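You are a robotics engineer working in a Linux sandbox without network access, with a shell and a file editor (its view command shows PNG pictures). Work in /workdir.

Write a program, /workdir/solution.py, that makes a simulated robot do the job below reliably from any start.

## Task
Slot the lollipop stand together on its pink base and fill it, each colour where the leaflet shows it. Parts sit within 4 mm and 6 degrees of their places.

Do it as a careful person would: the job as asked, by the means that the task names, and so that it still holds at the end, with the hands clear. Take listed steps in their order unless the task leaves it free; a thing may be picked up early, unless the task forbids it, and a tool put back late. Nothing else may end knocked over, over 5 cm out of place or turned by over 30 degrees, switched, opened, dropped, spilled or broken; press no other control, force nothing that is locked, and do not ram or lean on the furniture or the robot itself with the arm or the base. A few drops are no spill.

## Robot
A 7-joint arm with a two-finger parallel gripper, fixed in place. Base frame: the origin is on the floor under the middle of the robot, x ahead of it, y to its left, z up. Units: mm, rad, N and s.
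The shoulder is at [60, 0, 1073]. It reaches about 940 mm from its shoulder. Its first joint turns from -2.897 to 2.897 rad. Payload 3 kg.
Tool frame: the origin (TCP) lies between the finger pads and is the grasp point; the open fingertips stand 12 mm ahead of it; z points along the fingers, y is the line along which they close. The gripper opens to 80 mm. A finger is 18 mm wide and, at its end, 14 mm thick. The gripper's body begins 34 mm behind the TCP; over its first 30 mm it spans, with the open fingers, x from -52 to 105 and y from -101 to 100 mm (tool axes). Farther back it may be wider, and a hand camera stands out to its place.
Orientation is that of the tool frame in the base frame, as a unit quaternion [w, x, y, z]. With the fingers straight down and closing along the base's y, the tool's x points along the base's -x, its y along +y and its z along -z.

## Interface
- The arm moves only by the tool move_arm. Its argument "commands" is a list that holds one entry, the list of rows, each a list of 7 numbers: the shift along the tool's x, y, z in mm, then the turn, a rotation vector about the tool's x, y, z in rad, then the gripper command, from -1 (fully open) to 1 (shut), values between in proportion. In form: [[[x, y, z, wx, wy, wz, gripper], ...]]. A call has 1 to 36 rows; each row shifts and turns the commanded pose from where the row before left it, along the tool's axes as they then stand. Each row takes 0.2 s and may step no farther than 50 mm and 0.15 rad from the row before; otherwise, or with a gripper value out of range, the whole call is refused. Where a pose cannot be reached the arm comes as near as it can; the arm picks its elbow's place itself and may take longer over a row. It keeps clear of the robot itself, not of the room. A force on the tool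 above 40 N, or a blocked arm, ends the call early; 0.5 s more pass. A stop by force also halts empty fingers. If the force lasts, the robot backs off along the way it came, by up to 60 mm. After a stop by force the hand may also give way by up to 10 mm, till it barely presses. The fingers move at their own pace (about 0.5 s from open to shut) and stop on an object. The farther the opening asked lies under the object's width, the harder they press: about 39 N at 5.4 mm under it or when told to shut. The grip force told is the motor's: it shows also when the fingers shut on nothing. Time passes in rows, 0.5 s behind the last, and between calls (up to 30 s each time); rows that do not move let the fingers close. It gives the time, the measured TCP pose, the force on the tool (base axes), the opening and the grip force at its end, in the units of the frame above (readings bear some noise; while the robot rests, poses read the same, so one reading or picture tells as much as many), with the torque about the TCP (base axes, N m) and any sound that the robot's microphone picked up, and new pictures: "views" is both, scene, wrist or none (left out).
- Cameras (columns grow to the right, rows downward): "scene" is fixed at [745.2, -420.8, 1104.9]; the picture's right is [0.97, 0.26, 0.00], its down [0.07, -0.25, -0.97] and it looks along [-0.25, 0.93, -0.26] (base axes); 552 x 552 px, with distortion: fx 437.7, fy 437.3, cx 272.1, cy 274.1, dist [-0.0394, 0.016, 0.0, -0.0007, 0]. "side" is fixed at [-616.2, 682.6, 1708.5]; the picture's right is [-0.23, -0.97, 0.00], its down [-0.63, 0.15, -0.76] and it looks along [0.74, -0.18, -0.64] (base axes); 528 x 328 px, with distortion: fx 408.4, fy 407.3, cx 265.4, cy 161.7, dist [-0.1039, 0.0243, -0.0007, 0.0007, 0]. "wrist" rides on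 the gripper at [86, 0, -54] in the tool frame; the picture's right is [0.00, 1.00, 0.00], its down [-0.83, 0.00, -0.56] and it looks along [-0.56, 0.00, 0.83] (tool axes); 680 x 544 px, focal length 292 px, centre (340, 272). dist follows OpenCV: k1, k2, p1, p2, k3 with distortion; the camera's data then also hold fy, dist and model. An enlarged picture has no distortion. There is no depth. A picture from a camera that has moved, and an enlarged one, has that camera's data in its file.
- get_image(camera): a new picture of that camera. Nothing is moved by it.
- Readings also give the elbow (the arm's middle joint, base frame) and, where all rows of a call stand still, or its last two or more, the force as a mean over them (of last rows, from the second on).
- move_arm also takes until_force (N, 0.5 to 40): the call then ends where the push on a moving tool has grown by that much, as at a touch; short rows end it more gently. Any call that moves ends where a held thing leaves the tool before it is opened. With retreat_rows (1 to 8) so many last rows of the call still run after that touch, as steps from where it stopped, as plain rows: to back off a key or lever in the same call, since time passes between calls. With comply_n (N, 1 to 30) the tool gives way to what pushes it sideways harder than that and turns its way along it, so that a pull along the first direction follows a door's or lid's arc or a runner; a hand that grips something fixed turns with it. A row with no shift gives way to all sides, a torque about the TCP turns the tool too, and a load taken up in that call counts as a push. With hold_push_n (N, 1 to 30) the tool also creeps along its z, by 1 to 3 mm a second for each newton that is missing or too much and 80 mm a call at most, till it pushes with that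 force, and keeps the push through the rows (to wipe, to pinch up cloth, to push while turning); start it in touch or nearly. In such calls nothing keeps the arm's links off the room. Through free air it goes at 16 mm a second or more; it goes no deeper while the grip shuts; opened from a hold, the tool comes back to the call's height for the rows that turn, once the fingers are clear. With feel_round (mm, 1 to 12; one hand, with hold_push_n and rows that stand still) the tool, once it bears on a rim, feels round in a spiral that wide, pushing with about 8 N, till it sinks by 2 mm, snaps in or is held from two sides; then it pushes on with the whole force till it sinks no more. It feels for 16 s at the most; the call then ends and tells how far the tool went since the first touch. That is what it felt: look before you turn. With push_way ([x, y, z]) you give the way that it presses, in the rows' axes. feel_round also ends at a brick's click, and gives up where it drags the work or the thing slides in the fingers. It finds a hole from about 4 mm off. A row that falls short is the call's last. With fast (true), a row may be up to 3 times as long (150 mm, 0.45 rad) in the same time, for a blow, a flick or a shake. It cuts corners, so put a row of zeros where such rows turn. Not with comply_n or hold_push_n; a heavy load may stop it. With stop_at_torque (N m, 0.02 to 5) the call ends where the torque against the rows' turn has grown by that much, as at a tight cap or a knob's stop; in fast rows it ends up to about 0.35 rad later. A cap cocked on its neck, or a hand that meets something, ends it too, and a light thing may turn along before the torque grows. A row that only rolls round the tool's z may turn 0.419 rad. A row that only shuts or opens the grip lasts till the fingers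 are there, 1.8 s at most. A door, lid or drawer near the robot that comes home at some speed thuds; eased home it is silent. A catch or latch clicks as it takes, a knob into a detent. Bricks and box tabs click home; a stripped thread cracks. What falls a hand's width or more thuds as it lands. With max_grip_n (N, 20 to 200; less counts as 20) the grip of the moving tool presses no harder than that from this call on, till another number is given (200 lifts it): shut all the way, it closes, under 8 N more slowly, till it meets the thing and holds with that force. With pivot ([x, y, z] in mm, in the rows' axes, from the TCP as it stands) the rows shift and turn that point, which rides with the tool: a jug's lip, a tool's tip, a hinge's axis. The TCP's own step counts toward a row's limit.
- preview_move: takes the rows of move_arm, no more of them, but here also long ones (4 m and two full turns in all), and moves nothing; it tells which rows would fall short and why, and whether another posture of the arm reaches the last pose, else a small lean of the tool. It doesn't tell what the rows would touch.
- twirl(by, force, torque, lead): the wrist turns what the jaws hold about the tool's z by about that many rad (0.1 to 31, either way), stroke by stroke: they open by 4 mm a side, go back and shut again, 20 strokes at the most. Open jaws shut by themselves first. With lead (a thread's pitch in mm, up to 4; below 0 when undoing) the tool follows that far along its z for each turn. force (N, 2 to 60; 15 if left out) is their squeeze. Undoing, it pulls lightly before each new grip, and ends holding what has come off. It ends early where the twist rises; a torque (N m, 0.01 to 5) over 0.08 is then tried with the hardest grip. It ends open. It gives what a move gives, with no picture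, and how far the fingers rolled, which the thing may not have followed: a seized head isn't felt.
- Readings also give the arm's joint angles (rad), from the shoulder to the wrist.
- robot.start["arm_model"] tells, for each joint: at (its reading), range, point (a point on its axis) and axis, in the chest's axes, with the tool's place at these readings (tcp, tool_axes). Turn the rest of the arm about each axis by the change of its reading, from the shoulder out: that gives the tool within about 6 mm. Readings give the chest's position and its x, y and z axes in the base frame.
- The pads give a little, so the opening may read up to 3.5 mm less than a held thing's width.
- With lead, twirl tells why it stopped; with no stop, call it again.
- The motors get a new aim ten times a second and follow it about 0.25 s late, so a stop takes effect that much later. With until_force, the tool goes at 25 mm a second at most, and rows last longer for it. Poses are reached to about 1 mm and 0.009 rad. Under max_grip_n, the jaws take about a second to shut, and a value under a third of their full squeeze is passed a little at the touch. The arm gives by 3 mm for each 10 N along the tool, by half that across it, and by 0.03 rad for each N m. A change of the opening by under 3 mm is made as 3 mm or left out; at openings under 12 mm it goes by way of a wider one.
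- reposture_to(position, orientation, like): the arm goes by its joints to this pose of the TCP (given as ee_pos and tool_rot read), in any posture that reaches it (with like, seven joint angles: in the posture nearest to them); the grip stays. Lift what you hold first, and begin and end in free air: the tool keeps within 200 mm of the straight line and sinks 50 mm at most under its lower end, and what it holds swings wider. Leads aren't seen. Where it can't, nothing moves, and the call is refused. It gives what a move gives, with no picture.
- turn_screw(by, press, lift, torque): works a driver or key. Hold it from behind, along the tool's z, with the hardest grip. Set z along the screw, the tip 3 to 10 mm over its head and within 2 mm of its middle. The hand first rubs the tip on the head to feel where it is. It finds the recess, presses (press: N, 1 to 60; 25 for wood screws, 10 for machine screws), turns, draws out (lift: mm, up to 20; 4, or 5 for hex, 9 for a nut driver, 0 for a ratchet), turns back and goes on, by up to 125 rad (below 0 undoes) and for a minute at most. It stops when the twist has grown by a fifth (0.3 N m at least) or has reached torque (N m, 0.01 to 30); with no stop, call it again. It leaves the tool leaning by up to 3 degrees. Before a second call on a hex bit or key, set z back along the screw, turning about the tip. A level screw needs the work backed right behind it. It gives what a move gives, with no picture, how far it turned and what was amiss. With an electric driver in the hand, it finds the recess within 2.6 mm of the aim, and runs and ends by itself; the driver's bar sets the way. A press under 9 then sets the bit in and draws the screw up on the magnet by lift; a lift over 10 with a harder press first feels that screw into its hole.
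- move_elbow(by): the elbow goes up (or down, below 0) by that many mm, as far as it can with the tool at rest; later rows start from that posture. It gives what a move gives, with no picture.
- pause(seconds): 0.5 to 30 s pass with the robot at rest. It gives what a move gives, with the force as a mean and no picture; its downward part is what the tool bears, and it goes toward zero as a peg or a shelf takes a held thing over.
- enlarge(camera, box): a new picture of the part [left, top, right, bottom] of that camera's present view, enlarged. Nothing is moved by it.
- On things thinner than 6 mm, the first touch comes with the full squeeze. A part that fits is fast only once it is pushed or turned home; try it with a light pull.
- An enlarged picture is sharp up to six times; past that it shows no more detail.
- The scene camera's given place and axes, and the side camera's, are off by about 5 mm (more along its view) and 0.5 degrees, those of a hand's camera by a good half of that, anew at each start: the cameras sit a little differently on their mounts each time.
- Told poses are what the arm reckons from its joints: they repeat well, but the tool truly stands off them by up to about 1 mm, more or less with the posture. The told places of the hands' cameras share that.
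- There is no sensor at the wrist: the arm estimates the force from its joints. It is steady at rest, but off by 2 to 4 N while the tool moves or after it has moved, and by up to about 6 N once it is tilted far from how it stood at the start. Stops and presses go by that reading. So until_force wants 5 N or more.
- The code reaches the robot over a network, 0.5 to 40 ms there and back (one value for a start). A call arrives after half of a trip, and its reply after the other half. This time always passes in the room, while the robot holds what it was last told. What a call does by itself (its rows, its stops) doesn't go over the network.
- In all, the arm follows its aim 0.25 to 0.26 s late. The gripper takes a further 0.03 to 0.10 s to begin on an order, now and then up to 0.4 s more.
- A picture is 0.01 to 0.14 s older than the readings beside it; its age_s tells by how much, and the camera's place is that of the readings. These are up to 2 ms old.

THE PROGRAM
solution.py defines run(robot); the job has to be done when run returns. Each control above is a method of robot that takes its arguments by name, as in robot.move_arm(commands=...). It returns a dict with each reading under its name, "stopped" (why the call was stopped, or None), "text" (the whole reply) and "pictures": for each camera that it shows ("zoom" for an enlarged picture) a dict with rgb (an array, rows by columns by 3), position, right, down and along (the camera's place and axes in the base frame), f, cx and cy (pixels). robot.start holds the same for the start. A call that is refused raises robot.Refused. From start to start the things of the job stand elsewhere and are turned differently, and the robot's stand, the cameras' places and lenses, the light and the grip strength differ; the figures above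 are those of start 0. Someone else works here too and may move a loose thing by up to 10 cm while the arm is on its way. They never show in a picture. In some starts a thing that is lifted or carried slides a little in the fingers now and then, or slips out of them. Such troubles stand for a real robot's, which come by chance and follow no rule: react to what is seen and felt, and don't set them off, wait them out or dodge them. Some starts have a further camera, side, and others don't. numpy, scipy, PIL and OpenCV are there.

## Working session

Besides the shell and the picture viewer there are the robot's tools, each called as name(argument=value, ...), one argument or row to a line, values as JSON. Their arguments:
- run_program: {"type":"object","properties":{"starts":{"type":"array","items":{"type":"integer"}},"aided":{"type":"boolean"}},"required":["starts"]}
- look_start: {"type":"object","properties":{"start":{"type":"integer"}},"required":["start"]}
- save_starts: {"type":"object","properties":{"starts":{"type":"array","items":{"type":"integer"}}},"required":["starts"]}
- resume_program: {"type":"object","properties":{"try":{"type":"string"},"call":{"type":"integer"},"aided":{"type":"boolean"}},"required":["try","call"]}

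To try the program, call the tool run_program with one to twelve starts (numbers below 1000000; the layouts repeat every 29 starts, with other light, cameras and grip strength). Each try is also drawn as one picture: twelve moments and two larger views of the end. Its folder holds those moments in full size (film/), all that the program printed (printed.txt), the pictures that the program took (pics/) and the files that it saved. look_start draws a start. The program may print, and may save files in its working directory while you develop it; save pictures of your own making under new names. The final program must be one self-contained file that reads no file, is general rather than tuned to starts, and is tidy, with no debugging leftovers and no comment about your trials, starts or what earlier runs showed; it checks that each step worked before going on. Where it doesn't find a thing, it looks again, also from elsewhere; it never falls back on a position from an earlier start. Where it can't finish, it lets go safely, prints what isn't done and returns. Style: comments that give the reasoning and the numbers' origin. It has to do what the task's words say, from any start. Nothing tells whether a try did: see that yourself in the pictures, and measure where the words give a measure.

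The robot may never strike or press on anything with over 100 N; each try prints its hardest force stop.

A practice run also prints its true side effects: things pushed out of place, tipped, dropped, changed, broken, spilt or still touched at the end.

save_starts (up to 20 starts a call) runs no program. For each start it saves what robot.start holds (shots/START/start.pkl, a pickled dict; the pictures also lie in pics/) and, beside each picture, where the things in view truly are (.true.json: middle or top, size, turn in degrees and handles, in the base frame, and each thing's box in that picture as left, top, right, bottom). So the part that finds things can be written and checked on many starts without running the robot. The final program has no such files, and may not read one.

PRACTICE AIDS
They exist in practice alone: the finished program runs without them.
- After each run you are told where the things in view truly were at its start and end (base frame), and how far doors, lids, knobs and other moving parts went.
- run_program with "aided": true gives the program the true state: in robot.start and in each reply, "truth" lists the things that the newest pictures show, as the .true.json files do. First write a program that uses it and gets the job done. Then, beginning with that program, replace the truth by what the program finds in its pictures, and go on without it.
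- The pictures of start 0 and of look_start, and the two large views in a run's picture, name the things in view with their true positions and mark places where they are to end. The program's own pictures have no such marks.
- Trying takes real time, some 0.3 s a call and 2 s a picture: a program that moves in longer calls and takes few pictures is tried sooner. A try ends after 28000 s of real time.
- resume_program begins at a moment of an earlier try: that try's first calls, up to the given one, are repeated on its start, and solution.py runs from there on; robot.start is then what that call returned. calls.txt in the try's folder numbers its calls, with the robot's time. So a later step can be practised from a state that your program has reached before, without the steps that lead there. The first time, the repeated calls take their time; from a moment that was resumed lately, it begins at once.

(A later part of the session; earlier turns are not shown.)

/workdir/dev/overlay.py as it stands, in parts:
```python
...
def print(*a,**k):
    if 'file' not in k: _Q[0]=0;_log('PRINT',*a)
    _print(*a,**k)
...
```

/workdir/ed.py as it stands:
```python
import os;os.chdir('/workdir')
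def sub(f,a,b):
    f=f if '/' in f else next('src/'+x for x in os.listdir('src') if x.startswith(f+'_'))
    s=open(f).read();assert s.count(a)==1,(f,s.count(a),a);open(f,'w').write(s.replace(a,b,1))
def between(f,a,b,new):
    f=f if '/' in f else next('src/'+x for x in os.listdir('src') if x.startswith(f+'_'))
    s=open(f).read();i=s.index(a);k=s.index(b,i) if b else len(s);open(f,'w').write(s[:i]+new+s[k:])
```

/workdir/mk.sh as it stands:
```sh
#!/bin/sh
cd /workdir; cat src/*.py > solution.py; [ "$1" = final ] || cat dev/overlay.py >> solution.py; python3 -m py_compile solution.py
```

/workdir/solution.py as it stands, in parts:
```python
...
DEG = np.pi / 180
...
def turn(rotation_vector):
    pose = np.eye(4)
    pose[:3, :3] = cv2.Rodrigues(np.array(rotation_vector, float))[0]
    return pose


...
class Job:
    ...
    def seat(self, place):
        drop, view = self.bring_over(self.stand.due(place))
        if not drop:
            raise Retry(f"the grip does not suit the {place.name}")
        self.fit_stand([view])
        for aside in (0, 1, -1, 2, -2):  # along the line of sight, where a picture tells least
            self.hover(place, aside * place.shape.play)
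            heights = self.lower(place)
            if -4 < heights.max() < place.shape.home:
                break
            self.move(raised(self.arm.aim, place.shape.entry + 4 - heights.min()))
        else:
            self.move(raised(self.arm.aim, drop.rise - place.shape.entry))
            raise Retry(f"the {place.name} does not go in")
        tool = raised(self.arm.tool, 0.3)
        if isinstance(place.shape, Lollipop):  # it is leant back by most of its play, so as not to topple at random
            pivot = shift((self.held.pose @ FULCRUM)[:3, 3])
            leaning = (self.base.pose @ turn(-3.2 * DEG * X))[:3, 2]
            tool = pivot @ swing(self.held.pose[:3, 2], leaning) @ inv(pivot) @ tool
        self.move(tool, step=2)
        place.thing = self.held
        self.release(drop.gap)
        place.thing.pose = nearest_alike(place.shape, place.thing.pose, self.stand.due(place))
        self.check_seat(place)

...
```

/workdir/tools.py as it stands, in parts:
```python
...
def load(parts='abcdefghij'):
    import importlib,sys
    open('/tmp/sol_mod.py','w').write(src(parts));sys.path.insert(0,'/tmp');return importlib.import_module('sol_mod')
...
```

```bash
cd /workdir && cat > dev/stages.py <<'E'
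import glob,pickle,sys,os,numpy as np
np.set_printoptions(precision=2,suppress=True,linewidth=200)
A={}
for d in sorted(sum((glob.glob(f'/workdir/runs/{p}*') for p in sys.argv[1:]),[])):
    fs=sorted(glob.glob(d+'/v*.pkl'))
    if len(fs)<40: continue
    cache=d+'/truths.p'
    if not os.path.exists(cache): pickle.dump([pickle.load(open(f,'rb'))['truth'] for f in fs],open(cache,'wb'))
    seen={}
    for T in pickle.load(open(cache,'rb')):
        g=lambda k:[np.r_[t['centre'],t['tilt'],t['yaw']] for t in T if k in t['name'] and 'centre' in t]
        B,S,L,C,P=g('stand base'),g('stepped'),g('drilled rail'),g('header'),g('lolli')
        if len(B)!=1: continue
        b=B[0]; S=[p for p in S if abs(p[2]-837)<1 and abs(np.linalg.norm((p-b)[:2])-92)<7]
        if len(S)!=2: continue
        dd=S[1][:2]-S[0][:2]; a=np.arctan2(dd[1],dd[0]); R=np.array([[np.cos(a),np.sin(a)],[-np.sin(a),np.cos(a)]])
        ya=np.radians(S[0][4])
        if (R@[np.cos(ya),np.sin(ya)])[1]<0: R=-R
        loc=lambda p:R@(p[:2]-b[:2])
        near=lambda p:abs(loc(p)[0])<70 and abs(loc(p)[1])<60
        Lf=[p for p in L if near(p) and p[2]==796]; Lb=[p for p in L if near(p) and p[2]==841]
        C=[p for p in C if near(p) and p[2]==934]; P=[p for p in P if near(p) and p[2] in(881,836)]
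        st=(len(Lf)+len(Lb),len(C),len(P))
        n=np.nan
        seen[st]=[np.mean([loc(p)[1] for p in S]),loc(Lf[0])[1]+42 if Lf else n,loc(Lb[0])[1]-6 if Lb else n,loc(C[0])[1]-48 if C else n,
                  np.mean([loc(p)[1]-(6 if p[2]>860 else -42) for p in P]) if P else n]
    for k,v in seen.items(): A.setdefault(k,[]).append(v)
import warnings; warnings.simplefilter('ignore')
print('rails,card,lollipops: n  side, front, back, card, lollipops')
for k in sorted(A):
    if len(A[k])>2: print(k,len(A[k]),np.nanmean(A[k],0),np.nanstd(A[k],0))
E
python3 dev/stages.py '0[2-6]'; for d in runs/0[3-6]*; do n=$(ls $d/v*.pkl 2>/dev/null | wc -l); [ $n -gt 40 ] && echo -n "${d#runs/}:$n "; done; df -h /workdir | tail -1
```

```text
rails,card,lollipops: n  side, front, back, card, lollipops
(0, 0, 0) 128 [-0.06   nan   nan   nan   nan] [0.47  nan  nan  nan  nan]
(1, 0, 0) 119 [0.14 0.39  nan  nan  nan] [0.48 0.62  nan  nan  nan]
(2, 0, 0) 115 [0.22 0.49 0.35  nan  nan] [0.48 0.62 0.67  nan  nan]
(2, 1, 0) 98 [0.26 0.44 0.38 0.31  nan] [0.46 0.62 0.65 0.57  nan]
(2, 1, 1) 96 [0.43 0.6  0.88 0.47 3.33] [0.41 0.59 0.54 0.61 1.67]
(2, 1, 2) 96 [0.58 0.81 1.13 0.66 3.57] [0.37 0.56 0.49 0.59 1.55]
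(2, 1, 3) 96 [0.64 0.87 1.14 0.69 3.61] [0.33 0.53 0.42 0.57 1.45]
(2, 1, 4) 92 [0.66 1.08 1.18 0.74 3.67] [0.31 0.52 0.42 0.56 1.27]
(2, 1, 5) 91 [0.67 1.1  1.18 0.74 3.81] [0.3  0.59 0.43 0.54 1.07]
(2, 1, 6) 83 [0.66 1.16 1.19 0.73 3.98] [0.31 0.52 0.41 0.54 0.88]
032_start11:187 032_start16:146 032_start22:136 032_start28:366 032_start30:151 032_start35:162 032_start38:175 032_start41:190 032_start43:178 032_start46:173 032_start48:161 032_start52:173 033_start45:177 033_start51:160 033_start67:184 033_start91:159 034_start104:192 034_start116:167 034_start44:180 034_start53:198 034_start56:187 034_start69:179 034_start70:177 034_start77:392 034_start79:198 034_start80:190 034_start82:170 034_start86:175 035_start10:61 035_start14:82 035_start18:56 035_start20:75 035_start3:106 035_start7:121 036_start10:143 036_start20:126 036_start3:67 036_start7:84 037_start10:58 037_start14:68 037_start18:45 037_start20:52 037_start3:62 037_start7:78 039_start10:50 039_start18:46 039_start20:51 039_start3:106 042_start10:52 042_start18:54 042_start20:57 042_start3:42 043_start101:185 043_start102:173 043_start108:166 043_start109:192 043_start110:163 043_start111:149 043_start120:173 043_start53:203 043_start77:171 043_start80:167 043_start98:170 043_start99:164 045_start1004:175 045_start1013:180 045_start1014:163 045_start1015:178 046_start1015:162 046_start1016:156 046_start1017:163 046_start1018:180 046_start1019:161 046_start1020:167 046_start1021:170 046_start1022:179 046_start1023:157 046_start1024:176 046_start1025:160 046_start1026:183 057_start4014:187 057_start4018:175 057_start4024:178 058_start4005:186 058_start4024:262 061_start5017:163 061_start5018:183 061_start5020:179 /dev/vda        252G   30G   52G  37% /
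```

```bash
cd /workdir && python3 - <<'E'
from ed import *
sub('i','turn(-3.2 * DEG * X))[:3, 2]','turn(3.2 * DEG * X))[:3, 2]')
E
./mk.sh && grep -n "3.2 \* DEG" solution.py
```

```text
1933:            leaning = (self.base.pose @ turn(3.2 * DEG * X))[:3, 2]
```

run_program(
  starts=[5027,5030,5036,5041,5043,5044],
  aided=true,
)

```text
start 5027: the program ran to its end; ended at 688 s after 493 calls; force stops 0; side effects: none; picture: runs/064_start5027/film.png
truly, at the start (base frame, mm): stand base middle [452.0, 605.0, 752.0], turned 46.0 degrees; stepped side middle [122.0, 717.0, 833.0], turned -48.0 degrees; stepped side middle [208.0, 687.0, 833.0], turned 132.0 degrees; drilled rail middle [-13.0, 645.0, 751.0], turned 148.0 degrees; drilled rail middle [279.0, 384.0, 751.0], turned -13.0 degrees; header card middle [116.0, 658.0, 792.0], turned -48.0 degrees; red lollipop middle [601.0, 108.0, 748.0], turned 117.0 degrees; yellow lollipop middle [457.0, 371.0, 748.0], turned -71.0 degrees; green lollipop middle [634.0, 324.0, 748.0], turned -179.0 degrees; green lollipop middle [459.0, 412.0, 748.0], turned -42.0 degrees; red lollipop middle [744.0, 222.0, 748.0], turned -175.0 degrees; yellow lollipop middle [410.0, 199.0, 748.0], turned -100.0 degrees; drilled block middle [536.0, 273.0, 754.0], turned -51.0 degrees
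truly, at the end (base frame, mm): stand base middle [452.0, 605.0, 752.0], turned 46.0 degrees; stepped side middle [387.0, 540.0, 837.0], turned 136.0 degrees; stepped side middle [516.0, 671.0, 837.0], turned 136.0 degrees; drilled rail middle [447.0, 610.0, 841.0], turned -134.0 degrees; drilled rail middle [481.0, 577.0, 796.0], turned -134.0 degrees; header card middle [417.0, 639.0, 934.0], turned -134.0 degrees; red lollipop middle [444.0, 534.0, 836.0], turned -138.0 degrees; yellow lollipop middle [483.0, 575.0, 836.0], turned -133.0 degrees; green lollipop middle [523.0, 615.0, 836.0], turned 168.0 degrees; green lollipop middle [410.0, 568.0, 881.0], turned -134.0 degrees; red lollipop middle [449.0, 608.0, 881.0], turned -175.0 degrees; yellow lollipop middle [488.0, 647.0, 881.0], turned -179.0 degrees; leaflet middle [791.0, 434.0, 873.0], turned -52.0 degrees; drilled block middle [536.0, 273.0, 754.0], turned -51.0 degrees
t 687.6 calls 493 pics 159 cpu 84

start 5030: the program ran to its end; ended at 711 s after 498 calls; force stops 0; side effects: none; picture: runs/064_start5030/film.png
truly, at the start (base frame, mm): stand base middle [357.0, 498.0, 752.0], turned 32.0 degrees; stepped side middle [169.0, 735.0, 833.0], turned -19.0 degrees; stepped side middle [259.0, 750.0, 833.0], turned 161.0 degrees; drilled rail middle [98.0, 617.0, 751.0], turned 135.0 degrees; drilled rail middle [217.0, 359.0, 751.0], turned 120.0 degrees; header card middle [192.0, 680.0, 792.0], turned -19.0 degrees; red lollipop middle [689.0, 177.0, 748.0], turned 116.0 degrees; yellow lollipop middle [594.0, 476.0, 748.0], turned -126.0 degrees; green lollipop middle [715.0, 338.0, 748.0], turned 55.0 degrees; green lollipop middle [416.0, 258.0, 748.0],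 turned 36.0 degrees; red lollipop middle [571.0, 374.0, 748.0], turned -154.0 degrees; yellow lollipop middle [432.0, 173.0, 748.0], turned -105.0 degrees; panel holder middle [207.0, 722.0, 753.0], turned -19.0 degrees
truly, at the end (base frame, mm): stand base middle [357.0, 498.0, 752.0], turned 32.0 degrees; stepped side middle [279.0, 450.0, 837.0], turned 122.0 degrees; stepped side middle [435.0, 548.0, 837.0], turned 122.0 degrees; drilled rail middle [379.0, 464.0, 796.0], turned 32.0 degrees; drilled rail middle [354.0, 505.0, 841.0], turned 32.0 degrees; header card middle [332.0, 539.0, 934.0], turned 33.0 degrees; red lollipop middle [334.0, 431.0, 836.0], turned -175.0 degrees; yellow lollipop middle [399.0, 537.0, 881.0], turned -141.0 degrees; green lollipop middle [308.0, 472.0, 881.0], turned -178.0 degrees; green lollipop middle [428.0, 492.0, 836.0], turned -144.0 degrees; red lollipop middle [355.0, 502.0, 881.0], turned -163.0 degrees; yellow lollipop middle [381.0, 461.0, 836.0], turned 167.0 degrees; drilled block middle [537.0, 255.0, 754.0], turned -45.0 degrees
Trying again: the card has slid in the fingers
t 711.0 calls 498 pics 155 cpu 95

start 5036: the program ran to its end; ended at 874 s after 623 calls; force stops 0; side effects: none; picture: runs/064_start5036/film.png
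truly, at the start (base frame, mm): stand base middle [434.0, 452.0, 752.0], turned -47.0 degrees; stepped side middle [257.0, 745.0, 833.0], turned -62.0 degrees; stepped side middle [333.0, 695.0, 833.0], turned 118.0 degrees; drilled rail middle [180.0, 573.0, 751.0], turned 114.0 degrees; drilled rail middle [388.0, 316.0, 751.0], turned 137.0 degrees; header card middle [236.0, 689.0, 792.0], turned -62.0 degrees; red lollipop middle [519.0, 131.0, 748.0], turned 33.0 degrees; yellow lollipop middle [750.0, 110.0, 748.0], turned -45.0 degrees; green lollipop middle [326.0, 291.0, 748.0], turned -144.0 degrees; green lollipop middle [717.0, 375.0, 748.0], turned -74.0 degrees; red lollipop middle [518.0, 338.0, 749.0], turned 153.0 degrees; yellow lollipop middle [545.0, 188.0, 748.0], turned -156.0 degrees; drilled block middle [608.0, 255.0, 754.0], turned -45.0 degrees; panel holder middle [276.0, 710.0, 753.0], turned -62.0 degrees
truly, at the end (base frame, mm): stand base middle [434.0, 452.0, 752.0], turned -47.0 degrees; stepped side middle [372.0, 520.0, 837.0], turned 43.0 degrees; stepped side middle [498.0, 385.0, 837.0], turned 43.0 degrees; drilled rail middle [440.0, 457.0, 841.0], turned -47.0 degrees; drilled rail middle [405.0, 424.0, 796.0], turned -47.0 degrees; header card middle [470.0, 486.0, 934.0], turned -47.0 degrees; red lollipop middle [437.0, 455.0, 881.0], turned 144.0 degrees; yellow lollipop middle [475.0, 414.0, 881.0], turned 147.0 degrees; green lollipop middle [400.0, 495.0, 881.0], turned 143.0 degrees; green lollipop middle [441.0, 380.0, 836.0], turned 150.0 degrees; red lollipop middle [364.0, 463.0, 836.0], turned -71.0 degrees; yellow lollipop middle [402.0, 422.0, 836.0], turned 145.0 degrees; drilled block middle [610.0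, 253.0, 754.0], turned -45.0 degrees; leaflet middle [807.0, 549.0, 873.0], turned -38.0 degrees
Trying again: the back rail does not go in
t 873.5 calls 623 pics 183 cpu 87

start 5041: the program ran to its end; ended at 1055 s after 657 calls; force stops 1, the hardest at 40 N; side effects: none; picture: runs/064_start5041/film.png
truly, at the start (base frame, mm): stand base middle [485.0, 342.0, 752.0], turned -47.0 degrees; stepped side middle [235.0, 619.0, 833.0], turned -47.0 degrees; stepped side middle [322.0, 591.0, 833.0], turned 133.0 degrees; drilled rail middle [159.0, 472.0, 751.0], turned -79.0 degrees; drilled rail middle [393.0, 254.0, 751.0], turned -51.0 degrees; header card middle [231.0, 560.0, 792.0], turned -47.0 degrees; red lollipop middle [505.0, 85.0, 748.0], turned -67.0 degrees; yellow lollipop middle [518.0, 121.0, 748.0], turned 125.0 degrees; green lollipop middle [726.0, 1.0, 748.0], turned -168.0 degrees; green lollipop middle [690.0, 310.0, 748.0], turned 58.0 degrees; red lollipop middle [570.0, 56.0, 748.0], turned 75.0 degrees; yellow lollipop middle [401.0, 121.0, 745.0], turned 92.0 degrees; drilled block middle [643.0, 148.0, 754.0], turned -45.0 degrees
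truly, at the end (base frame, mm): stand base middle [485.0, 342.0, 752.0], turned -47.0 degrees; stepped side middle [424.0, 410.0, 837.0], turned 43.0 degrees; stepped side middle [548.0, 275.0, 837.0], turned 43.0 degrees; drilled rail middle [491.0, 347.0, 841.0], turned 133.0 degrees; drilled rail middle [456.0, 314.0, 796.0], turned -47.0 degrees; header card middle [522.0, 375.0, 934.0], turned 133.0 degrees; red lollipop middle [489.0, 344.0, 881.0], turned 146.0 degrees; yellow lollipop middle [453.0, 312.0, 836.0], turned 90.0 degrees; green lollipop middle [496.0, 275.0, 836.0], turned 147.0 degrees; green lollipop middle [451.0, 386.0, 881.0], turned 87.0 degrees; red lollipop middle [416.0, 353.0, 836.0], turned 73.0 degrees; yellow lollipop middle [532.0, 307.0, 881.0], turned 143.0 degrees; drilled block middle [643.0, 148.0, 754.0], turned -45.0 degrees; leaflet middle [824.0, 449.0, 873.0], turned -32.0 degrees
Trying again: the arm was stopped on its way
t 1054.5 calls 657 pics 170 cpu 97

start 5043: the program ran to its end; ended at 679 s after 486 calls; force stops 0; side effects: none; picture: runs/064_start5043/film.png
truly, at the start (base frame, mm): stand base middle [443.0, 523.0, 752.0], turned -147.0 degrees; stepped side middle [241.0, 735.0, 833.0], turned -65.0 degrees; stepped side middle [314.0, 681.0, 833.0], turned 115.0 degrees; drilled rail middle [114.0, 568.0, 751.0], turned 119.0 degrees; drilled rail middle [321.0, 388.0, 751.0], turned -47.0 degrees; header card middle [218.0, 681.0, 792.0], turned -65.0 degrees; red lollipop middle [454.0, 174.0, 748.0], turned -10.0 degrees; yellow lollipop middle [325.0, 278.0, 749.0], turned -37.0 degrees; green lollipop middle [544.0, 55.0, 748.0], turned 165.0 degrees; green lollipop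 middle [567.0, 436.0, 748.0], turned -42.0 degrees; red lollipop middle [694.0, 317.0, 748.0], turned 13.0 degrees; yellow lollipop middle [733.0, 143.0, 748.0], turned -163.0 degrees; drilled block middle [573.0, 219.0, 754.0], turned -45.0 degrees
truly, at the end (base frame, mm): stand base middle [443.0, 523.0, 752.0], turned -147.0 degrees; stepped side middle [366.0, 474.0, 837.0], turned 123.0 degrees; stepped side middle [520.0, 574.0, 837.0], turned 123.0 degrees; drilled rail middle [466.0, 490.0, 796.0], turned 33.0 degrees; drilled rail middle [439.0, 530.0, 841.0], turned -147.0 degrees; header card middle [417.0, 564.0, 934.0], turned -147.0 degrees; red lollipop middle [442.0, 527.0, 881.0], turned 173.0 degrees; yellow lollipop middle [488.0, 558.0, 881.0], turned -69.0 degrees; green lollipop middle [514.0, 518.0, 836.0], turned -159.0 degrees; green lollipop middle [394.0, 496.0, 881.0], turned 174.0 degrees; red lollipop middle [421.0, 456.0, 836.0], turned 178.0 degrees; yellow lollipop middle [467.0, 487.0, 836.0], turned -173.0 degrees; leaflet middle [821.0, 428.0, 873.0], turned -40.0 degrees; drilled block middle [573.0, 219.0, 754.0], turned -45.0 degrees
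t 679.4 calls 486 pics 152 cpu 75

start 5044: the program ran to its end; ended at 808 s after 564 calls; force stops 0; side effects: none; picture: runs/064_start5044/film.png
truly, at the start (base frame, mm): stand base middle [528.0, 554.0, 752.0], turned -128.0 degrees; stepped side middle [294.0, 715.0, 833.0], turned -43.0 degrees; stepped side middle [383.0, 692.0, 833.0], turned 137.0 degrees; drilled rail middle [226.0, 511.0, 751.0], turned 147.0 degrees; drilled rail middle [461.0, 289.0, 751.0], turned 132.0 degrees; header card middle [293.0, 656.0, 792.0], turned -43.0 degrees; red lollipop middle [584.0, 167.0, 749.0], turned 109.0 degrees; yellow lollipop middle [659.0, 393.0, 748.0], turned 149.0 degrees; green lollipop middle [627.0, 451.0, 748.0], turned -176.0 degrees; green lollipop middle [812.0, 147.0, 748.0], turned -140.0 degrees; red lollipop middle [561.0, 400.0, 748.0], turned 136.0 degrees; yellow lollipop middle [662.0, 158.0, 748.0], turned -170.0 degrees; drilled block middle [679.0, 255.0, 754.0], turned -45.0 degrees
truly, at the end (base frame, mm): stand base middle [528.0, 554.0, 752.0], turned -128.0 degrees; stepped side middle [472.0, 482.0, 837.0], turned 142.0 degrees; stepped side middle [584.0, 628.0, 837.0], turned 142.0 degrees; drilled rail middle [561.0, 530.0, 796.0], turned -128.0 degrees; drilled rail middle [523.0, 559.0, 841.0], turned 52.0 degrees; header card middle [489.0, 584.0, 934.0], turned -127.0 degrees; red lollipop middle [529.0, 483.0, 836.0], turned -61.0 degrees; yellow lollipop middle [563.0, 528.0, 836.0], turned -156.0 degrees; green lollipop middle [491.0, 513.0, 881.0], turned -167.0 degrees; green lollipop middle [598.0, 572.0, 836.0], turned -160.0 degrees; red lollipop middle [526.0, 558.0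, 881.0], turned -128.0 degrees; yellow lollipop middle [559.0, 602.0, 881.0], turned -9.0 degrees; drilled block middle [679.0, 255.0, 754.0], turned -45.0 degrees
Trying again: the rail is not where it was
t 808.4 calls 564 pics 172 cpu 96
```

```bash
cd /workdir && python3 dev/offsets.py 064; python3 dev/stages.py 064; cat > dev/lolis.py <<'E'
import glob,pickle,sys,numpy as np
for d in sorted(sum((glob.glob(f'/workdir/runs/{p}*') for p in sys.argv[1:]),[])):
    fs=sorted(glob.glob(d+'/v*.pkl'))
    T=pickle.load(open(fs[-2],'rb'))['truth']
    g=lambda k:[(t['name'][0],np.r_[t['centre'],t['tilt']]) for t in T if k in t['name'] and 'centre' in t]
    b=g('stand base')[0][1]; S=g('stepped'); dd=S[1][1][:2]-S[0][1][:2]; a=np.arctan2(dd[1],dd[0]); R=np.array([[np.cos(a),np.sin(a)],[-np.sin(a),np.cos(a)]])
    if (R@(g('header')[0][1][:2]-b[:2]))[1]<0: R=-R
    o=[]
    for k,p in g('lolli'):
        q=R@(p[:2]-b[:2]); e=q-[56*round(q[0]/56),6 if p[2]>860 else -42]
        o.append((-p[2],q[0],'%s%s(%+.1f,%+.1f)t%d%s'%(k,'b' if p[2]>860 else 'f',*e,p[3],'!' if np.linalg.norm(e)>3.7 or p[3]>5 else ' ')))
    print(d[-13:],*[x[2] for x in sorted(o)])
E
python3 dev/lolis.py 064; grep -hE "TOUCH(UP|ED)|PRINT|END" runs/064_*/log.txt | cut -c1-170; grep -B12 -A6 "PRINT" runs/064_start5041/log.txt | cut -c1-260
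```

```text
S 12 mean [0.42 0.86] sd [0.33 0.17] max [0.8  1.07]
Lb 6 mean [0.57 1.54] sd [0.37 0.39] max [1.18 2.05]
Lf 6 mean [0.83 1.6 ] sd [0.32 0.19] max [1.32 1.8 ]
C 6 mean [0.22 0.94] sd [0.43 0.55] max [0.73 1.57]
lol other 33 mean [ 0.63 -1.74  1.93  5.  ] sd [0.57 0.42 0.42 0.  ] max [1.96 2.58 2.78 5.  ]
lol back-leaning 3 mean [0.89 4.8  4.91 5.  ] sd [0.52 0.11 0.2  0.  ] max [1.57 4.94 5.18 5.  ]
rails,card,lollipops: n  side, front, back, card, lollipops
(0, 0, 0) 6 [0.5 nan nan nan nan] [0.42  nan  nan  nan  nan]
(1, 0, 0) 6 [0.72 0.65  nan  nan  nan] [0.28 0.34  nan  nan  nan]
(2, 0, 0) 6 [0.72 0.65 0.7   nan  nan] [0.28 0.34 0.27  nan  nan]
(2, 1, 0) 6 [0.78 0.87 0.82 0.83  nan] [0.29 0.54 0.27 0.49  nan]
(2, 1, 1) 6 [ 0.83  0.87  1.14  0.83 -0.82] [0.24 0.54 0.34 0.49 2.07]
(2, 1, 2) 6 [ 0.78  1.1   1.28  0.92 -1.1 ] [0.29 0.46 0.29 0.37 1.16]
(2, 1, 3) 6 [ 0.85  1.1   1.54  1.03 -1.38] [0.23 0.46 0.39 0.42 0.77]
(2, 1, 4) 6 [ 0.85  1.48  1.54  1.12 -0.85] [0.23 0.29 0.39 0.37 1.19]
(2, 1, 5) 6 [ 0.85  1.6   1.54  1.03 -1.03] [0.23 0.19 0.39 0.42 0.98]
(2, 1, 6) 6 [ 0.86  1.6   1.54  0.94 -1.2 ] [0.17 0.19 0.39 0.55 0.89]
064_start5027 gb(+0.2,-2.0)t5  rb(+0.0,-1.8)t5  yb(-0.8,-2.2)t5  rf(-0.2,-2.1)t5  yf(+0.4,-1.1)t5  gf(+0.9,-1.6)t5 
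064_start5030 gb(+0.7,-2.0)t5  rb(+0.4,-1.5)t5  yb(+0.3,+4.7)t5! rf(+0.9,-2.5)t5  yf(+0.6,-2.1)t5  gf(+0.9,-0.8)t5 
064_start5036 gb(+1.4,-1.5)t5  rb(-0.1,-1.8)t5  yb(-0.2,-2.0)t5  rf(+0.2,-1.7)t5  yf(+0.1,-1.9)t5  gf(+1.4,-2.0)t5 
064_start5041 gb(+0.6,-1.3)t5  rb(+1.2,-1.7)t5  yb(+1.6,+4.9)t5! rf(+1.2,-1.4)t5  yf(+0.4,-1.9)t5  gf(+0.8,+4.8)t5!
064_start5043 gb(+0.2,-2.0)t5  rb(+1.3,-2.1)t5  yb(+0.8,-1.2)t5  rf(+1.1,-2.2)t5  yf(+0.5,-1.3)t5  gf(+0.8,-0.9)t5 
064_start5044 gb(+0.9,-1.6)t5  rb(+2.0,-2.0)t5  yb(+1.0,-1.4)t5  rf(+0.3,-2.0)t5  yf(+0.7,-1.6)t5  gf(+0.9,-2.6)t5 
  639 c463 TOUCHUP red lollipop in the back rail [-5.7 -6. ] (7,)
  662 c475 TOUCHED [ 0.9 -6.4] (5,)
  662 c475 TOUCHUP green lollipop in the back rail [-5.9 -5.9] (6,)
  675 c484 TOUCHED [ 0.  -5.8] (5,)
  688 c493 END [('ste', 0), ('ste', 0), ('dri', 0), ('dri', 0), ('hea', 0), ('red', 5), ('yel', 5), ('gre', 5), ('gre', 5), ('red', 5), ('yel', 5)]
  688 c493 PRINT t 687.6 calls 493 pics 159 cpu 84
  295 c191 PRINT Trying again: the card has slid in the fingers
  674 c477 TOUCHUP yellow lollipop in the back rail [3.4 6.4] (5,)
  698 c489 TOUCHED [0.5 3.9] (5,)
  711 c498 END [('ste', 0), ('ste', 0), ('dri', 0), ('dri', 0), ('hea', 0), ('red', 5), ('yel', 5), ('gre', 5), ('gre', 5), ('red', 5), ('yel', 5)]
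  711 c498 PRINT t 711.0 calls 498 pics 155 cpu 95
  316 c216 PRINT Trying again: the back rail does not go in
  747 c544 TOUCHUP yellow lollipop in the back rail [ 2.7 -6.2] (5,)
  770 c557 TOUCHED [ 0.1 -5.6] (5,)
  770 c557 TOUCHUP yellow lollipop in the front rail [ 2.6 -7. ] (5,)
  787 c569 TOUCHED [-0.4 -6.7] (5,)
  807 c582 TOUCHUP red lollipop in the back rail [ 2.8 -5.7] (5,)
  824 c592 TOUCHED [ 0.2 -6.2] (5,)
  824 c592 TOUCHUP green lollipop in the front rail [ 2.7 -5.9] (5,)
  842 c604 TOUCHED [ 0.8 -7.1] (5,)
  874 c623 END [('ste', 0), ('ste', 0), ('dri', 0), ('dri', 0), ('hea', 0), ('red', 5), ('yel', 5), ('gre', 5), ('gre', 5), ('red', 5), ('yel', 5)]
  874 c623 PRINT t 873.5 calls 623 pics 183 cpu 87
  566 c387 PRINT Trying again: the arm was stopped on its way
  809 c525 TOUCHUP yellow lollipop in the back rail [-6.3  6.3] (7,)
  831 c538 TOUCHED [2.5 3.9] (5,)
  831 c538 TOUCHUP red lollipop in the back rail [-6.3 -6.4] (7,)
  878 c560 TOUCHED [ 1.6 -6.4] (5,)
  878 c560 TOUCHUP green lollipop in the back rail [ 5.3 -6.5] (7,)
  914 c579 TOUCHED [ 1.  -7.8] (5,)
  914 c579 TOUCHUP green lollipop in the front rail [-5.6  6.6] (7,)
  935 c593 TOUCHED [0.3 5.4] (5,)
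  976 c616 TOUCHUP green lollipop in the front rail [2.7 6.7] (5,)
 1014 c635 TOUCHED [-0.2  6.3] (5,)
 1054 c657 END [('ste', 0), ('ste', 0), ('dri', 0), ('dri', 0), ('hea', 0), ('red', 5), ('yel', 5), ('gre', 5), ('gre', 5), ('red', 5), ('yel', 5)]
 1054 c657 PRINT t 1054.5 calls 657 pics 170 cpu 97
  614 c446 TOUCHUP yellow lollipop in the back rail [-5.6 -6.2] (7,)
  638 c458 TOUCHED [ 1.4 -5.6] (5,)
  638 c458 TOUCHUP red lollipop in the back rail [-5.7 -5.6] (7,)
  651 c467 TOUCHED [ 1.4 -6.3] (5,)
  651 c467 TOUCHUP green lollipop in the back rail [-4.6 -6.1] (6,)
  664 c476 TOUCHED [ 0.4 -6. ] (5,)
  679 c486 END [('ste', 0), ('ste', 0), ('dri', 0), ('dri', 0), ('hea', 0), ('red', 5), ('yel', 5), ('gre', 5), ('gre', 5), ('red', 5), ('yel', 5)]
  679 c486 PRINT t 679.4 calls 486 pics 152 cpu 75
  302 c188 PRINT Trying again: the rail is not where it was
  756 c532 TOUCHUP yellow lollipop in the back rail [-6.  -5.9] (7,)
  781 c545 TOUCHED [-0.3 -7.9] (5,)
  781 c545 TOUCHUP green lollipop in the back rail [-5.7 -5.6] (7,)
  794 c554 TOUCHED [ 0.8 -7.4] (5,)
  808 c564 END [('ste', 0), ('ste', 0), ('dri', 0), ('dri', 0), ('hea', 0), ('red', 5), ('yel', 5), ('gre', 5), ('gre', 5), ('red', 5), ('yel', 5)]
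  808 c564 PRINT t 808.4 calls 564 pics 172 cpu 96
  532 c366     fit yellow 1 v [114] sup 1.00 col 0.95 n 72 d [0.1 0.1 0. ] [ 0.  0. -0.] err [ 0.  -2.6  2.2] 81
  532 c366     fit yellow 1 v [114] sup 1.00 col 0.95 n 72 d [ 0.  -0.   0.9] [-0. -0. -0.] err [ 0.  -2.6  2.1] 81
  537 c372     held yellow v 117 sup 0.56 first 0.90/2 slid [ 1.   0.8 -0.2] [-0.2 -0.3 -0.1] err [ 0.6 -2.7  1.4] 81 op 25.3
  537 c372 SEAT yellow lollipop in the front rail
  554 c380    repost rise 140 [-8.3 -8.5 10.3  0.9 -0.5  7.  -3.6] [ 20.7   6.5 -18.3  23.8 -17.3  -1.9 -27.6]
  556 c382 REFUSED reposture_to it found no way there; nothing moved
  558 c383    reposted False [-8.5 -8.4 10.6  0.9 -0.5  7.  -3.6]
  562 c384    repost rise 200 [-16.   -9.2  17.8   1.5   1.8   6.8  -5.6] [ 22.4   7.3 -18.5  23.7 -19.2  -2.3 -30.7]
  563 c385    ! move_arm  {'out of reach, approached as far as the arm can': 'row 1 (row 1: joint 7 at its end (1 is at the shoulder); short by 26.0 mm and 0.0 rad)'} [-2.0, -0.1, 2.4] 25.3
  563 c386 REFUSED reposture_to it found no way there; nothing moved
  566 c387    ! move_arm stopped in row 8: the force on the tool passed its limit at 40 N (the readings are from after the stop) {} [0.1, -4.6, 7.0] 29.1
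  566 c387    reposted True [-18.5  -4.5  20.7   0.6  -3.7   9.    1.3]
  566 c387 PRINT Trying again: the arm was stopped on its way
  583 c395     HELD NOT SEEN
  583 c395     held yellow v 118 sup 0.13 first 0.13/86 slid [ 0. -0.  0.] [ 0. -0.  0.] err [ 25.7  -7.  -16.6] 125 op 29.0
  592 c397    ! move_arm stopped in row 21: TOUCH {} [-0.6, -0.5, 3.4] 28.8
  593 c398 RELEASE [-0.5 -0.5  3.1]
  598 c401 LOOK AGAIN
  621 c414     stand v [119, 120, 121] share 0.93 n 1676 d [ 0.2  0.4 -1.4] l[ 2.2  0.1 -0. ]t0 r[0.1 0.1 0. ]t0 f[ 0.4  0.2 -0.1]t0 b[0.3 0.2 0.2]t0
--
 1014 c635 TOUCHED [-0.2  6.3] (5,)
 1014 c635 INSPECT
 1053 c655    repost rise 0 [-7.5  0.5  7.3  0.   0.7 -0.2 -0.6] [ 17.6  -1.  -11.5  20.3  -3.1  11.9 -13.3]
 1054 c657     stand v [168, 169, 170] share 0.97 n 3267 d [ 0.2  0.2 -0.8] l[-0.3 -0.  -0. ]t0 r[ 0.3 -0.1 -0. ]t0 f[0.5 0.3 0. ]t0 b[-0.   0.4  0. ]t0
 1054 c657     fit card 1 v [168, 169, 170] sup 0.79 col 0.68 n 620 d [ 0.2 -0.  -0.7] [0.2 0.1 0.2] err [ 0.6 -1.4 -2.8] 0
 1054 c657     fit yellow 1 v [168, 169, 170] sup 0.81 col 0.75 n 127 d [-0.2  0.3  0.3] [ 0.5  0.3 -0. ] err [ 0.6 -1.4 -0.4] 5
 1054 c657     fit red lo 1 v [168, 169, 170] sup 0.95 col 0.85 n 134 d [0.1 0.  0.1] [ 0.  -0.1  0. ] err [ 1.1 -1.3 -1.1] 5
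 1054 c657     fit green  1 v [168, 169, 170] sup 0.90 col 0.96 n 127 d [0.3 0.2 0.3] [ 0.  -0.4 -0. ] err [ 0.6 -1.4 -0.7] 5
 1054 c657     fit green  1 v [168, 169, 170] sup 0.87 col 0.95 n 123 d [ 0.9 -0.3  5.5] [ 0.6  0.5 -0.1] err [ 1.1 -2.   0. ] 5
 1054 c657     fit yellow 1 v [168, 169, 170] sup 0.82 col 0.85 n 135 d [ 0.4 -0.1  0. ] [-0.2 -0.5 -0. ] err [ 0.3 -1.3 -0.8] 5
 1054 c657     fit red lo 1 v [168, 169, 170] sup 0.77 col 0.92 n 129 d [0.1 0.2 0. ] [0. 0. 0.] err [ 0.9 -1.7 -1.6] 5
 1054 c657 END [('ste', 0), ('ste', 0), ('dri', 0), ('dri', 0), ('hea', 0), ('red', 5), ('yel', 5), ('gre', 5), ('gre', 5), ('red', 5), ('yel', 5)]
 1054 c657 PRINT t 1054.5 calls 657 pics 170 cpu 97
```

```bash
cd /workdir && cat src/f_arm.py src/b_kinematics.py; grep -n "def route" -A75 src/g_planning.py
```

```text
# ---------------------------------------------------------------------------------------------------------------------
# Driving the robot
# ---------------------------------------------------------------------------------------------------------------------

class Arm:
    """The robot's controls in terms of poses. Rows add up on the commanded pose, so that is tracked here as aim."""

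    def __init__(self, robot):
        self.robot, self.kinematics, self.camera = robot, Kinematics(robot.start), Camera()
        self.aim = np.eye(4)
        self.read(robot.start)
        self.width = self.opening

    def read(self, reading):
        w, x, y, z = reading["tool_rot"]
        self.tool = shift(reading["ee_pos"]) @ turn(Rotation.from_quat([x, y, z, w]).as_rotvec())
        self.posture, self.opening = np.array(reading["joint angles"]), reading["opening"]
        self.stopped = reading["stopped"]
        distance, angle = apart(self.aim, self.tool)
        self.short = bool(self.stopped) or distance > 4 or angle > 0.03
        if self.short:
            self.aim = self.tool

    def pass_through(self, poses, **options):
        """One row for each pose, and a last one in which the arm comes to rest."""
        grip = float(np.clip(1 - self.width / 40, -1, 1))
        for batch in np.array_split(poses, 1 + (len(poses) - 1) // 35):
            steps = [inv(a) @ b for a, b in zip([self.aim, *batch], [*batch, batch[-1]])]
            rows = [[*step[:3, 3].tolist(), *turn_of(step).tolist(), grip] for step in steps]
            reading = self.robot.move_arm(commands=[rows], **options)
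            self.aim = batch[-1]
            self.read(reading)
            if self.short:
                break

    def move(self, goal, step=15, **options):
        """A straight move, in rows of step mm."""
        distance, angle = apart(self.aim, goal)
        count = max(1, int(np.ceil(max(distance / step, angle / 0.08))))
        change = inv(self.aim) @ goal
        self.pass_through([self.aim @ shift(share * change[:3, 3]) @ turn(share * turn_of(change))
                           for share in np.linspace(0, 1, count + 1)[1:]], **options)

    def swing_through(self, postures):
        """Takes the tool along the curve that it makes when all joints turn evenly, at 3/4 of a row's limits."""
        if np.any(np.greater(apart(self.aim, self.tool), (1.5, 0.014))):  # over the arm's own error: left by a stop
            self.aim = self.tool
        rows = []
        for first, last in zip([self.posture, *postures], postures):
            rough = self.kinematics.forward(np.linspace(first, last, 11))[0]
            pace = np.max([apart(a, b) for a, b in zip(rough, rough[1:])] / np.array([37, 0.11]))
            rows.extend(np.linspace(first, last, 2 + int(10 * pace))[1:])
        self.pass_through(self.kinematics.forward(rows)[0])

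    def reposture(self, posture, rise):
        """Rows leave the elbow to the arm, so it may have to be set, that much higher up. If refused, it stays."""
        goal = self.kinematics.forward(posture)[0][0]
        position = goal[:3, 3] + rise * Z
        x, y, z, w = Rotation.from_matrix(goal[:3, :3]).as_quat().tolist()
        if rise:
            self.move(shift(rise * Z) @ self.aim, step=30)
            posture = self.kinematics.bend_to(posture[None], position[None])[0]
        if not self.stopped:
            with contextlib.suppress(self.robot.Refused):
                reading = self.robot.reposture_to(position=position.tolist(), orientation=[w, x, y, z],
                                                  like=posture.tolist())
                self.aim = shift(rise * Z) @ goal
                self.read(reading)
        if rise and not self.stopped:
            self.move(shift(-rise * Z) @ self.aim, step=30)
            self.short |= apart(self.tool, goal)[0] > 4

    def set_fingers(self, width):
        self.width = min(width, 80)
        self.move(self.aim)

    def picture(self, camera="wrist"):
        return self.robot.get_image(camera=camera)["pictures"][camera]

    def view_of(self, picture):
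        return View(picture, self.camera, moved(self.tool, [PALM, *finger_boxes(self.opening)]))

    def look(self):
        return self.view_of(self.picture())

    def look_closely(self, view, points):
        """Views of the points from where the given view was taken, in tiles that are enlarged about threefold."""
        pixels, size = view.project(points), np.array(view.rgb.shape[1::-1])
        left, top = np.clip(pixels.min(0) - [90, 35], 0, size - 60)
        right, bottom = np.clip(pixels.max(0) + [90, 35], 60, size)
        rows = np.linspace(top, bottom, 2 + int((bottom - top) / 230))
        replies = (self.robot.enlarge(camera="wrist", box=[int(left), int(upper), int(right), int(lower)])
                   for upper, lower in zip(rows, rows[1:]))
        return [self.view_of(reply["pictures"]["zoom"]) for reply in replies]

    def balance_white(self, views):
        """Sets the camera's gains so that the white shanks of the open fingers come out grey, and gives the views so.
        The fingers take on some of the colour of what is under them, so the more places the views are from, the better.
        """
        shanks = np.array([[10, s * (self.opening / 2 + out + back / 3), -back]
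                           for back in range(16, 30) for s in (1, -1) for out in range(8, 13)])
        for latest in views[-1:]:  # taken from where the hand is now; the fingers have the same pixels in the others
            columns, rows = np.rint(latest.project(carry(self.tool, shanks))).astype(int).T
            whites = np.array([np.median(view.raw[rows, columns], 0) for view in views]) + 0.5
            white = np.median(whites / whites.sum(1, keepdims=True), 0)
            self.camera.gains = np.float32(white.max() / white)
        for view in views:
            view.develop()
        return views


# ---------------------------------------------------------------------------------------------------------------------
# The arm's build
# ---------------------------------------------------------------------------------------------------------------------

DOWN = turn(np.pi * Y)  # fingers down, camera towards the base frame's -x

# The hand in the tool frame, from its data sheet and from enlarged pictures of it.
PALM = box(-19, 19, -102, 104, -127, -34)
BACK_BOX = box(-52, -30, -16, 16, -80, -43)
HAND_BALLS = np.vstack([
    balls_in([PALM], 13), balls_in([BACK_BOX], 6),
    [[92, 0, -65, 21], [70, 0, -77, 9], [55, 0, -84, 9], [40, 0, -91, 9]],  # camera and stalk
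    [[0, 0, -130, 48], [0, 0, -170, 50], [0, 0, -215, 56], [0, -68, -128, 25]]])  # flange and wrist


def finger_boxes(opening):
    inner = opening / 2
    return [b for s in (1, -1) for b in (box(-9, 9, s * inner, s * (inner + 14), -6, 12),
                                         box(-10, 10, s * (inner + 9), s * (inner + 20), -14, -6),
                                         box(-11, 11, s * (inner + 12), s * (inner + 26), -36, -14))]


@functools.lru_cache
def hand_balls(opening):
    fingers = finger_boxes(opening)
    return np.vstack([HAND_BALLS, balls_in(fingers[0::3], 3.5), balls_in(fingers[1::3] + fingers[2::3], 6)])


def about(axis, angles):
    """Rotation matrices about the y (1) or z (2) axis."""
    i, j = (axis + 1) % 3, (axis + 2) % 3
    matrices = np.zeros(np.shape(angles) + (3, 3))
    matrices[..., axis, axis] = 1
    matrices[..., i, i] = matrices[..., j, j] = np.cos(angles)
    matrices[..., j, i] = np.sin(angles)
    matrices[..., i, j] = -np.sin(angles)
    return matrices


class Kinematics:
    """The chain of arm_model with all joints turned to zero: they then turn about z and y in alternation."""
    AXES = (2, 1, 2, 1, 2, 1, 2)
    UPPER_ARM, FOREARM, WRIST = np.array([82.5, 0, 316]), np.array([-82.5, 0, 384]), np.array([-88.0, 0, 207])
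    STRAIGHT_ELBOW = np.arctan2(82.5, 316) + np.arctan2(82.5, 384)

    def __init__(self, start):
        self.shoulder = np.add(start["chest position"], start["arm_model"]["point"][0])
        self.low, self.high = np.array(start["arm_model"]["range"], float).T
        self.low[3] = self.STRAIGHT_ELBOW + 0.1  # a straight arm can no longer correct outwards
        self.failed = []  # postures in which the present step has gone wrong

    def forward(self, postures):
        """Tool poses, and a point on and the direction of each joint's axis, for rows of joint angles."""
        postures = np.atleast_2d(postures)
        links = {2: self.UPPER_ARM, 3: self.FOREARM, 5: self.WRIST}
        frame, point = np.eye(3), np.tile(self.shoulder, (len(postures), 1))
        points, axes = [], []
        for joint, axis in enumerate(self.AXES):
            frame = frame @ about(axis, postures[:, joint])
            points.append(point)
            axes.append(frame[:, :, axis])
            if joint in links:
                point = point + frame @ links[joint]
        tools = np.tile(np.eye(4), (len(postures), 1, 1))
        tools[:, :3, :3], tools[:, :3, 3] = frame, point
        return tools, np.stack(points, 1), np.stack(axes, 1)

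    def slack(self, postures):
        return np.minimum(postures - self.low, self.high - postures).min(-1)

    def postures(self, tool):
        """All postures that reach a tool pose, in closed form for each of many angles of the last joint."""
        q7 = np.arange(self.low[6], self.high[6], 0.04)
        frame6 = tool[:3, :3] @ about(2, -q7)
        wrist = tool[:3, 3] - frame6 @ self.WRIST - self.shoulder
        upper, fore = norm(self.UPPER_ARM), norm(self.FOREARM)
        bend = ((wrist ** 2).sum(1) - upper ** 2 - fore ** 2) / (2 * upper * fore)
        q4 = self.STRAIGHT_ELBOW + np.arccos(np.clip(bend, -1, 1))
        # The line from shoulder to wrist is known in the forearm's frame and in the hand's: joints 5 and 6 join them.
        line4 = about(1, -q4) @ self.UPPER_ARM + self.FOREARM
        line6 = np.einsum("nji,nj->ni", frame6, wrist)
        share = line4[:, 2] / np.maximum(np.hypot(line6[:, 0], line6[:, 2]), 1e-9)
        keep = np.repeat(np.flatnonzero((np.abs(bend) < 1) & (np.abs(share) < 1)), 2)
        q7, q4, frame6, line4, line6, share = (a[keep] for a in (q7, q4, frame6, line4, line6, share))
        q6 = np.arccos(share) * (-1.0) ** np.arange(len(keep)) - np.arctan2(line6[:, 0], line6[:, 2])
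        line5 = np.einsum("nij,nj->ni", about(1, q6), line6)
        q5 = heading(line4.T) - heading(line5.T)
        frame3 = frame6 @ about(1, -q6) @ about(2, -q5) @ about(1, -q4)
        q1, q2 = heading(frame3[:, :, 2].T), np.arccos(np.clip(frame3[:, 2, 2], -1, 1))
        q3 = np.arctan2(frame3[:, 2, 1], -frame3[:, 2, 0])
        postures = np.vstack([np.c_[q1, q2, q3, q4, q5, q6, q7], np.c_[q1 + np.pi, -q2, q3 + np.pi, q4, q5, q6, q7]])
        postures = (postures - self.low) % (2 * np.pi) + self.low
        return postures[self.slack(postures) > 0.08]

    def jacobians(self, postures):
        """Tool poses, and how they follow the joints; shifts are in units of 300 mm, to weigh about like turns."""
        tools, points, axes = self.forward(postures)
        shifts = np.cross(axes, tools[:, None, :3, 3] - points) / 300
        return tools, np.concatenate([shifts, axes], 2).transpose(0, 2, 1)

    def follow(self, posture, goal):
        """The posture in which a straight move to the goal ends, or None if it runs into a joint's limit."""
        for _ in range(60):
            (tool,), (jacobian,) = self.jacobians(posture)
            error = np.r_[(goal[:3, 3] - tool[:3, 3]) / 300, turn_of(goal @ inv(tool))]
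            if norm(error) < 2e-4:
                return posture
            error *= min(1, 0.08 / norm(error))
            posture = posture + jacobian.T @ np.linalg.solve(jacobian @ jacobian.T + 1e-3 * np.eye(6), error)
            if self.slack(posture) < 0.02:
                break
        return None

    def bend_to(self, postures, points):
        """Nearby postures that put the TCP at the points, with the tool not turned by much."""
        weights, firsts, first_tools = np.array([1, 1, 1, 0.15, 0.15, 0.15]), postures, self.forward(postures)[0]
        for _ in range(20):
            tools, jacobians = self.jacobians(postures)
            errors = np.c_[(points - tools[:, :3, 3]) / 300, turn_of(first_tools @ inv(tools))] * weights
            weighted = (jacobians * weights[:, None]).transpose(0, 2, 1)
            steps = np.linalg.solve(weighted @ weighted.transpose(0, 2, 1) + 0.03 * np.eye(7),
                                    weighted @ errors[..., None] + 0.005 * (firsts - postures)[..., None])[..., 0]
            steps *= 0.2 / np.maximum(norm(steps, axis=1, keepdims=True), 0.2)
            postures = np.clip(postures + steps, self.low + 0.12, self.high - 0.12)
        return postures

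    def strain(self, postures):
        """A cost that grows near joint limits, singular postures and failed ones, and as the elbow sinks or swings."""
        near_limit = np.maximum(0, 1 - np.minimum(postures - self.low, self.high - postures) / 0.4)
        agility = np.linalg.svd(self.jacobians(postures)[1], compute_uv=False)[:, -1]
        elbow_height = self.forward(postures)[1][:, 3, 2] - self.shoulder[2]
        return (3 * (near_limit ** 2).sum(1) + 6 * np.maximum(0, 1 - agility / 0.2) ** 2
                + (330 - elbow_height) / 300 + 0.25 * postures[:, 2] ** 2
                + sum(1.5 * np.exp(-2 * ((postures - failed) ** 2).sum(1)) for failed in self.failed))

    def arm_balls(self, postures):
        """Tool poses, and balls round elbow, forearm and wrist, whose motor stands out along joint 6."""
        tools, points, axes = self.forward(postures)
        elbow, wrist = points[:, 3], points[:, 4]
        centres = [elbow, wrist, wrist + 70 * axes[:, 5], wrist - 70 * axes[:, 5]]
        centres += [wrist - back * axes[:, 4] for back in (90, 180, 270, 360)]
        return tools, np.stack(centres, 1), np.array([105, 62, 60, 60, 85, 75, 70, 70.0])


312:    def route(self, start, goal, balls, laden):
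313-        """Legs, each of postures, from start to goal: straight up, round the shoulder as low as is clear, and down."""
314-        bend_to, shoulder = self.kinematics.bend_to, self.kinematics.shoulder
315-        ends = self.kinematics.forward([start, goal])[0][:, :3, 3]
316-        count = 2 + int(max(np.abs(goal - start).max() / 0.4, laden * norm(ends[1] - ends[0]) / 40))
317-        radii, azimuths, even = (np.linspace(*pair, count) for pair in (
318-            norm((ends - shoulder)[:, :2], axis=1), heading((ends - shoulder).T), ends[:, 2]))
319-        track = shoulder[:2] + np.c_[radii * np.cos(azimuths), radii * np.sin(azimuths)]
320-        profiles = [even] + [np.full(count, even.max() + rise) for rise in (0, 30, 60, 90, 130, 180, 240)]
321-        if laden:  # a load is high only where it has to be, so that it would not fall far
322-            lowest = self.skyline(np.linspace(start, goal, count), np.c_[track, even], balls)
323-            profiles[:0] = [lowest, lowest + 20, lowest + 40]
324-        cramped = [max(0, 25 - self.rooms_along([end, end], balls)[0]) for end in (start, goal)]
325-        best_room, best = 6, None
326-        for heights in profiles:
327-            points = np.c_[track, heights]
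328-            up, down = ([posture, *bend_to(np.tile(posture, (4, 1)), np.linspace(end, point, 5)[1:])]
329-                        for posture, end, point in zip((start, goal), ends, points[[0, -1]]))
330-            across = bend_to(np.linspace(up[-1], down[-1], count), points)
331-            room = min(self.rooms_along(leg, balls).min() + excused
332-                       for leg, excused in zip((up, down, across), (*cramped, 0)))
333-            if room > best_room:
334-                best_room, best = room, [up, *(across[k:k + 3] for k in range(0, count - 1, 2)), down[::-1]]
335-            if room > 18:
336-                break
337-        if best is None:
338-            raise NoWay("there is no clear way")
339-        return [leg[1:] for leg in best if norm(leg[-1] - leg[0]) > 0.002]
340-
341-
```

```bash
cd /workdir && sed -n 370,392p runs/064_start5041/calls.txt | cut -c1-330; grep -n "TAKE yellow" runs/064_start5041/log.txt; grep -c REFUSED runs/06[14]_*/log.txt runs/05[78]_*/log.txt runs/04[36]*/log.txt | grep -v ":0"; grep -il "refus" runs/06[23]_*/calls.txt
```

```text
370 536.8 s get_image
371 537.0 s enlarge
372 537.0 s enlarge
373 540.1 s move_arm
374 542.1 s move_arm
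375 543.3 s reposture_to
376 545.6 s move_arm
377 547.4 s reposture_to
378 549.7 s move_arm
379 551.2 s reposture_to
380 554.5 s move_arm
381 556.2 s move_arm
382 558.0 s move_arm
383 562.3 s move_arm
384 563.4 s move_arm
385 565.9 s move_arm
386 570.4 s move_arm
387 572.8 s move_arm
388 575.1 s move_arm
389 577.6 s move_arm
390 579.9 s move_arm
391 581.2 s reposture_to
392 582.7 s move_arm
4:   32 c23  TAKE yellow lollipop [543.2 138.4 755.1] cost 1.1 gap 40 rise 50 z [  0.   0. -10.] cpu 31
97:  313 c200 TAKE yellow lollipop [431.6 123.1 755.1] cost 1.0 gap 40 rise 50 z [-4.5 -0.5 -8.9] cpu 42
177:  518 c357 TAKE yellow lollipop [663.2 -51.1 751.6] cost 3.2 gap 40 rise 50 z [ 2.8 -3.6 -8.9] cpu 56
231:  669 c437 TAKE yellow lollipop [673.8 -66.  754.5] cost 2.1 gap 40 rise 50 z [-1.1 -5.8 -8.1] cpu 73
runs/064_start5041/log.txt:2
runs/043_start109/log.txt:1
runs/043_start111/log.txt:1
```

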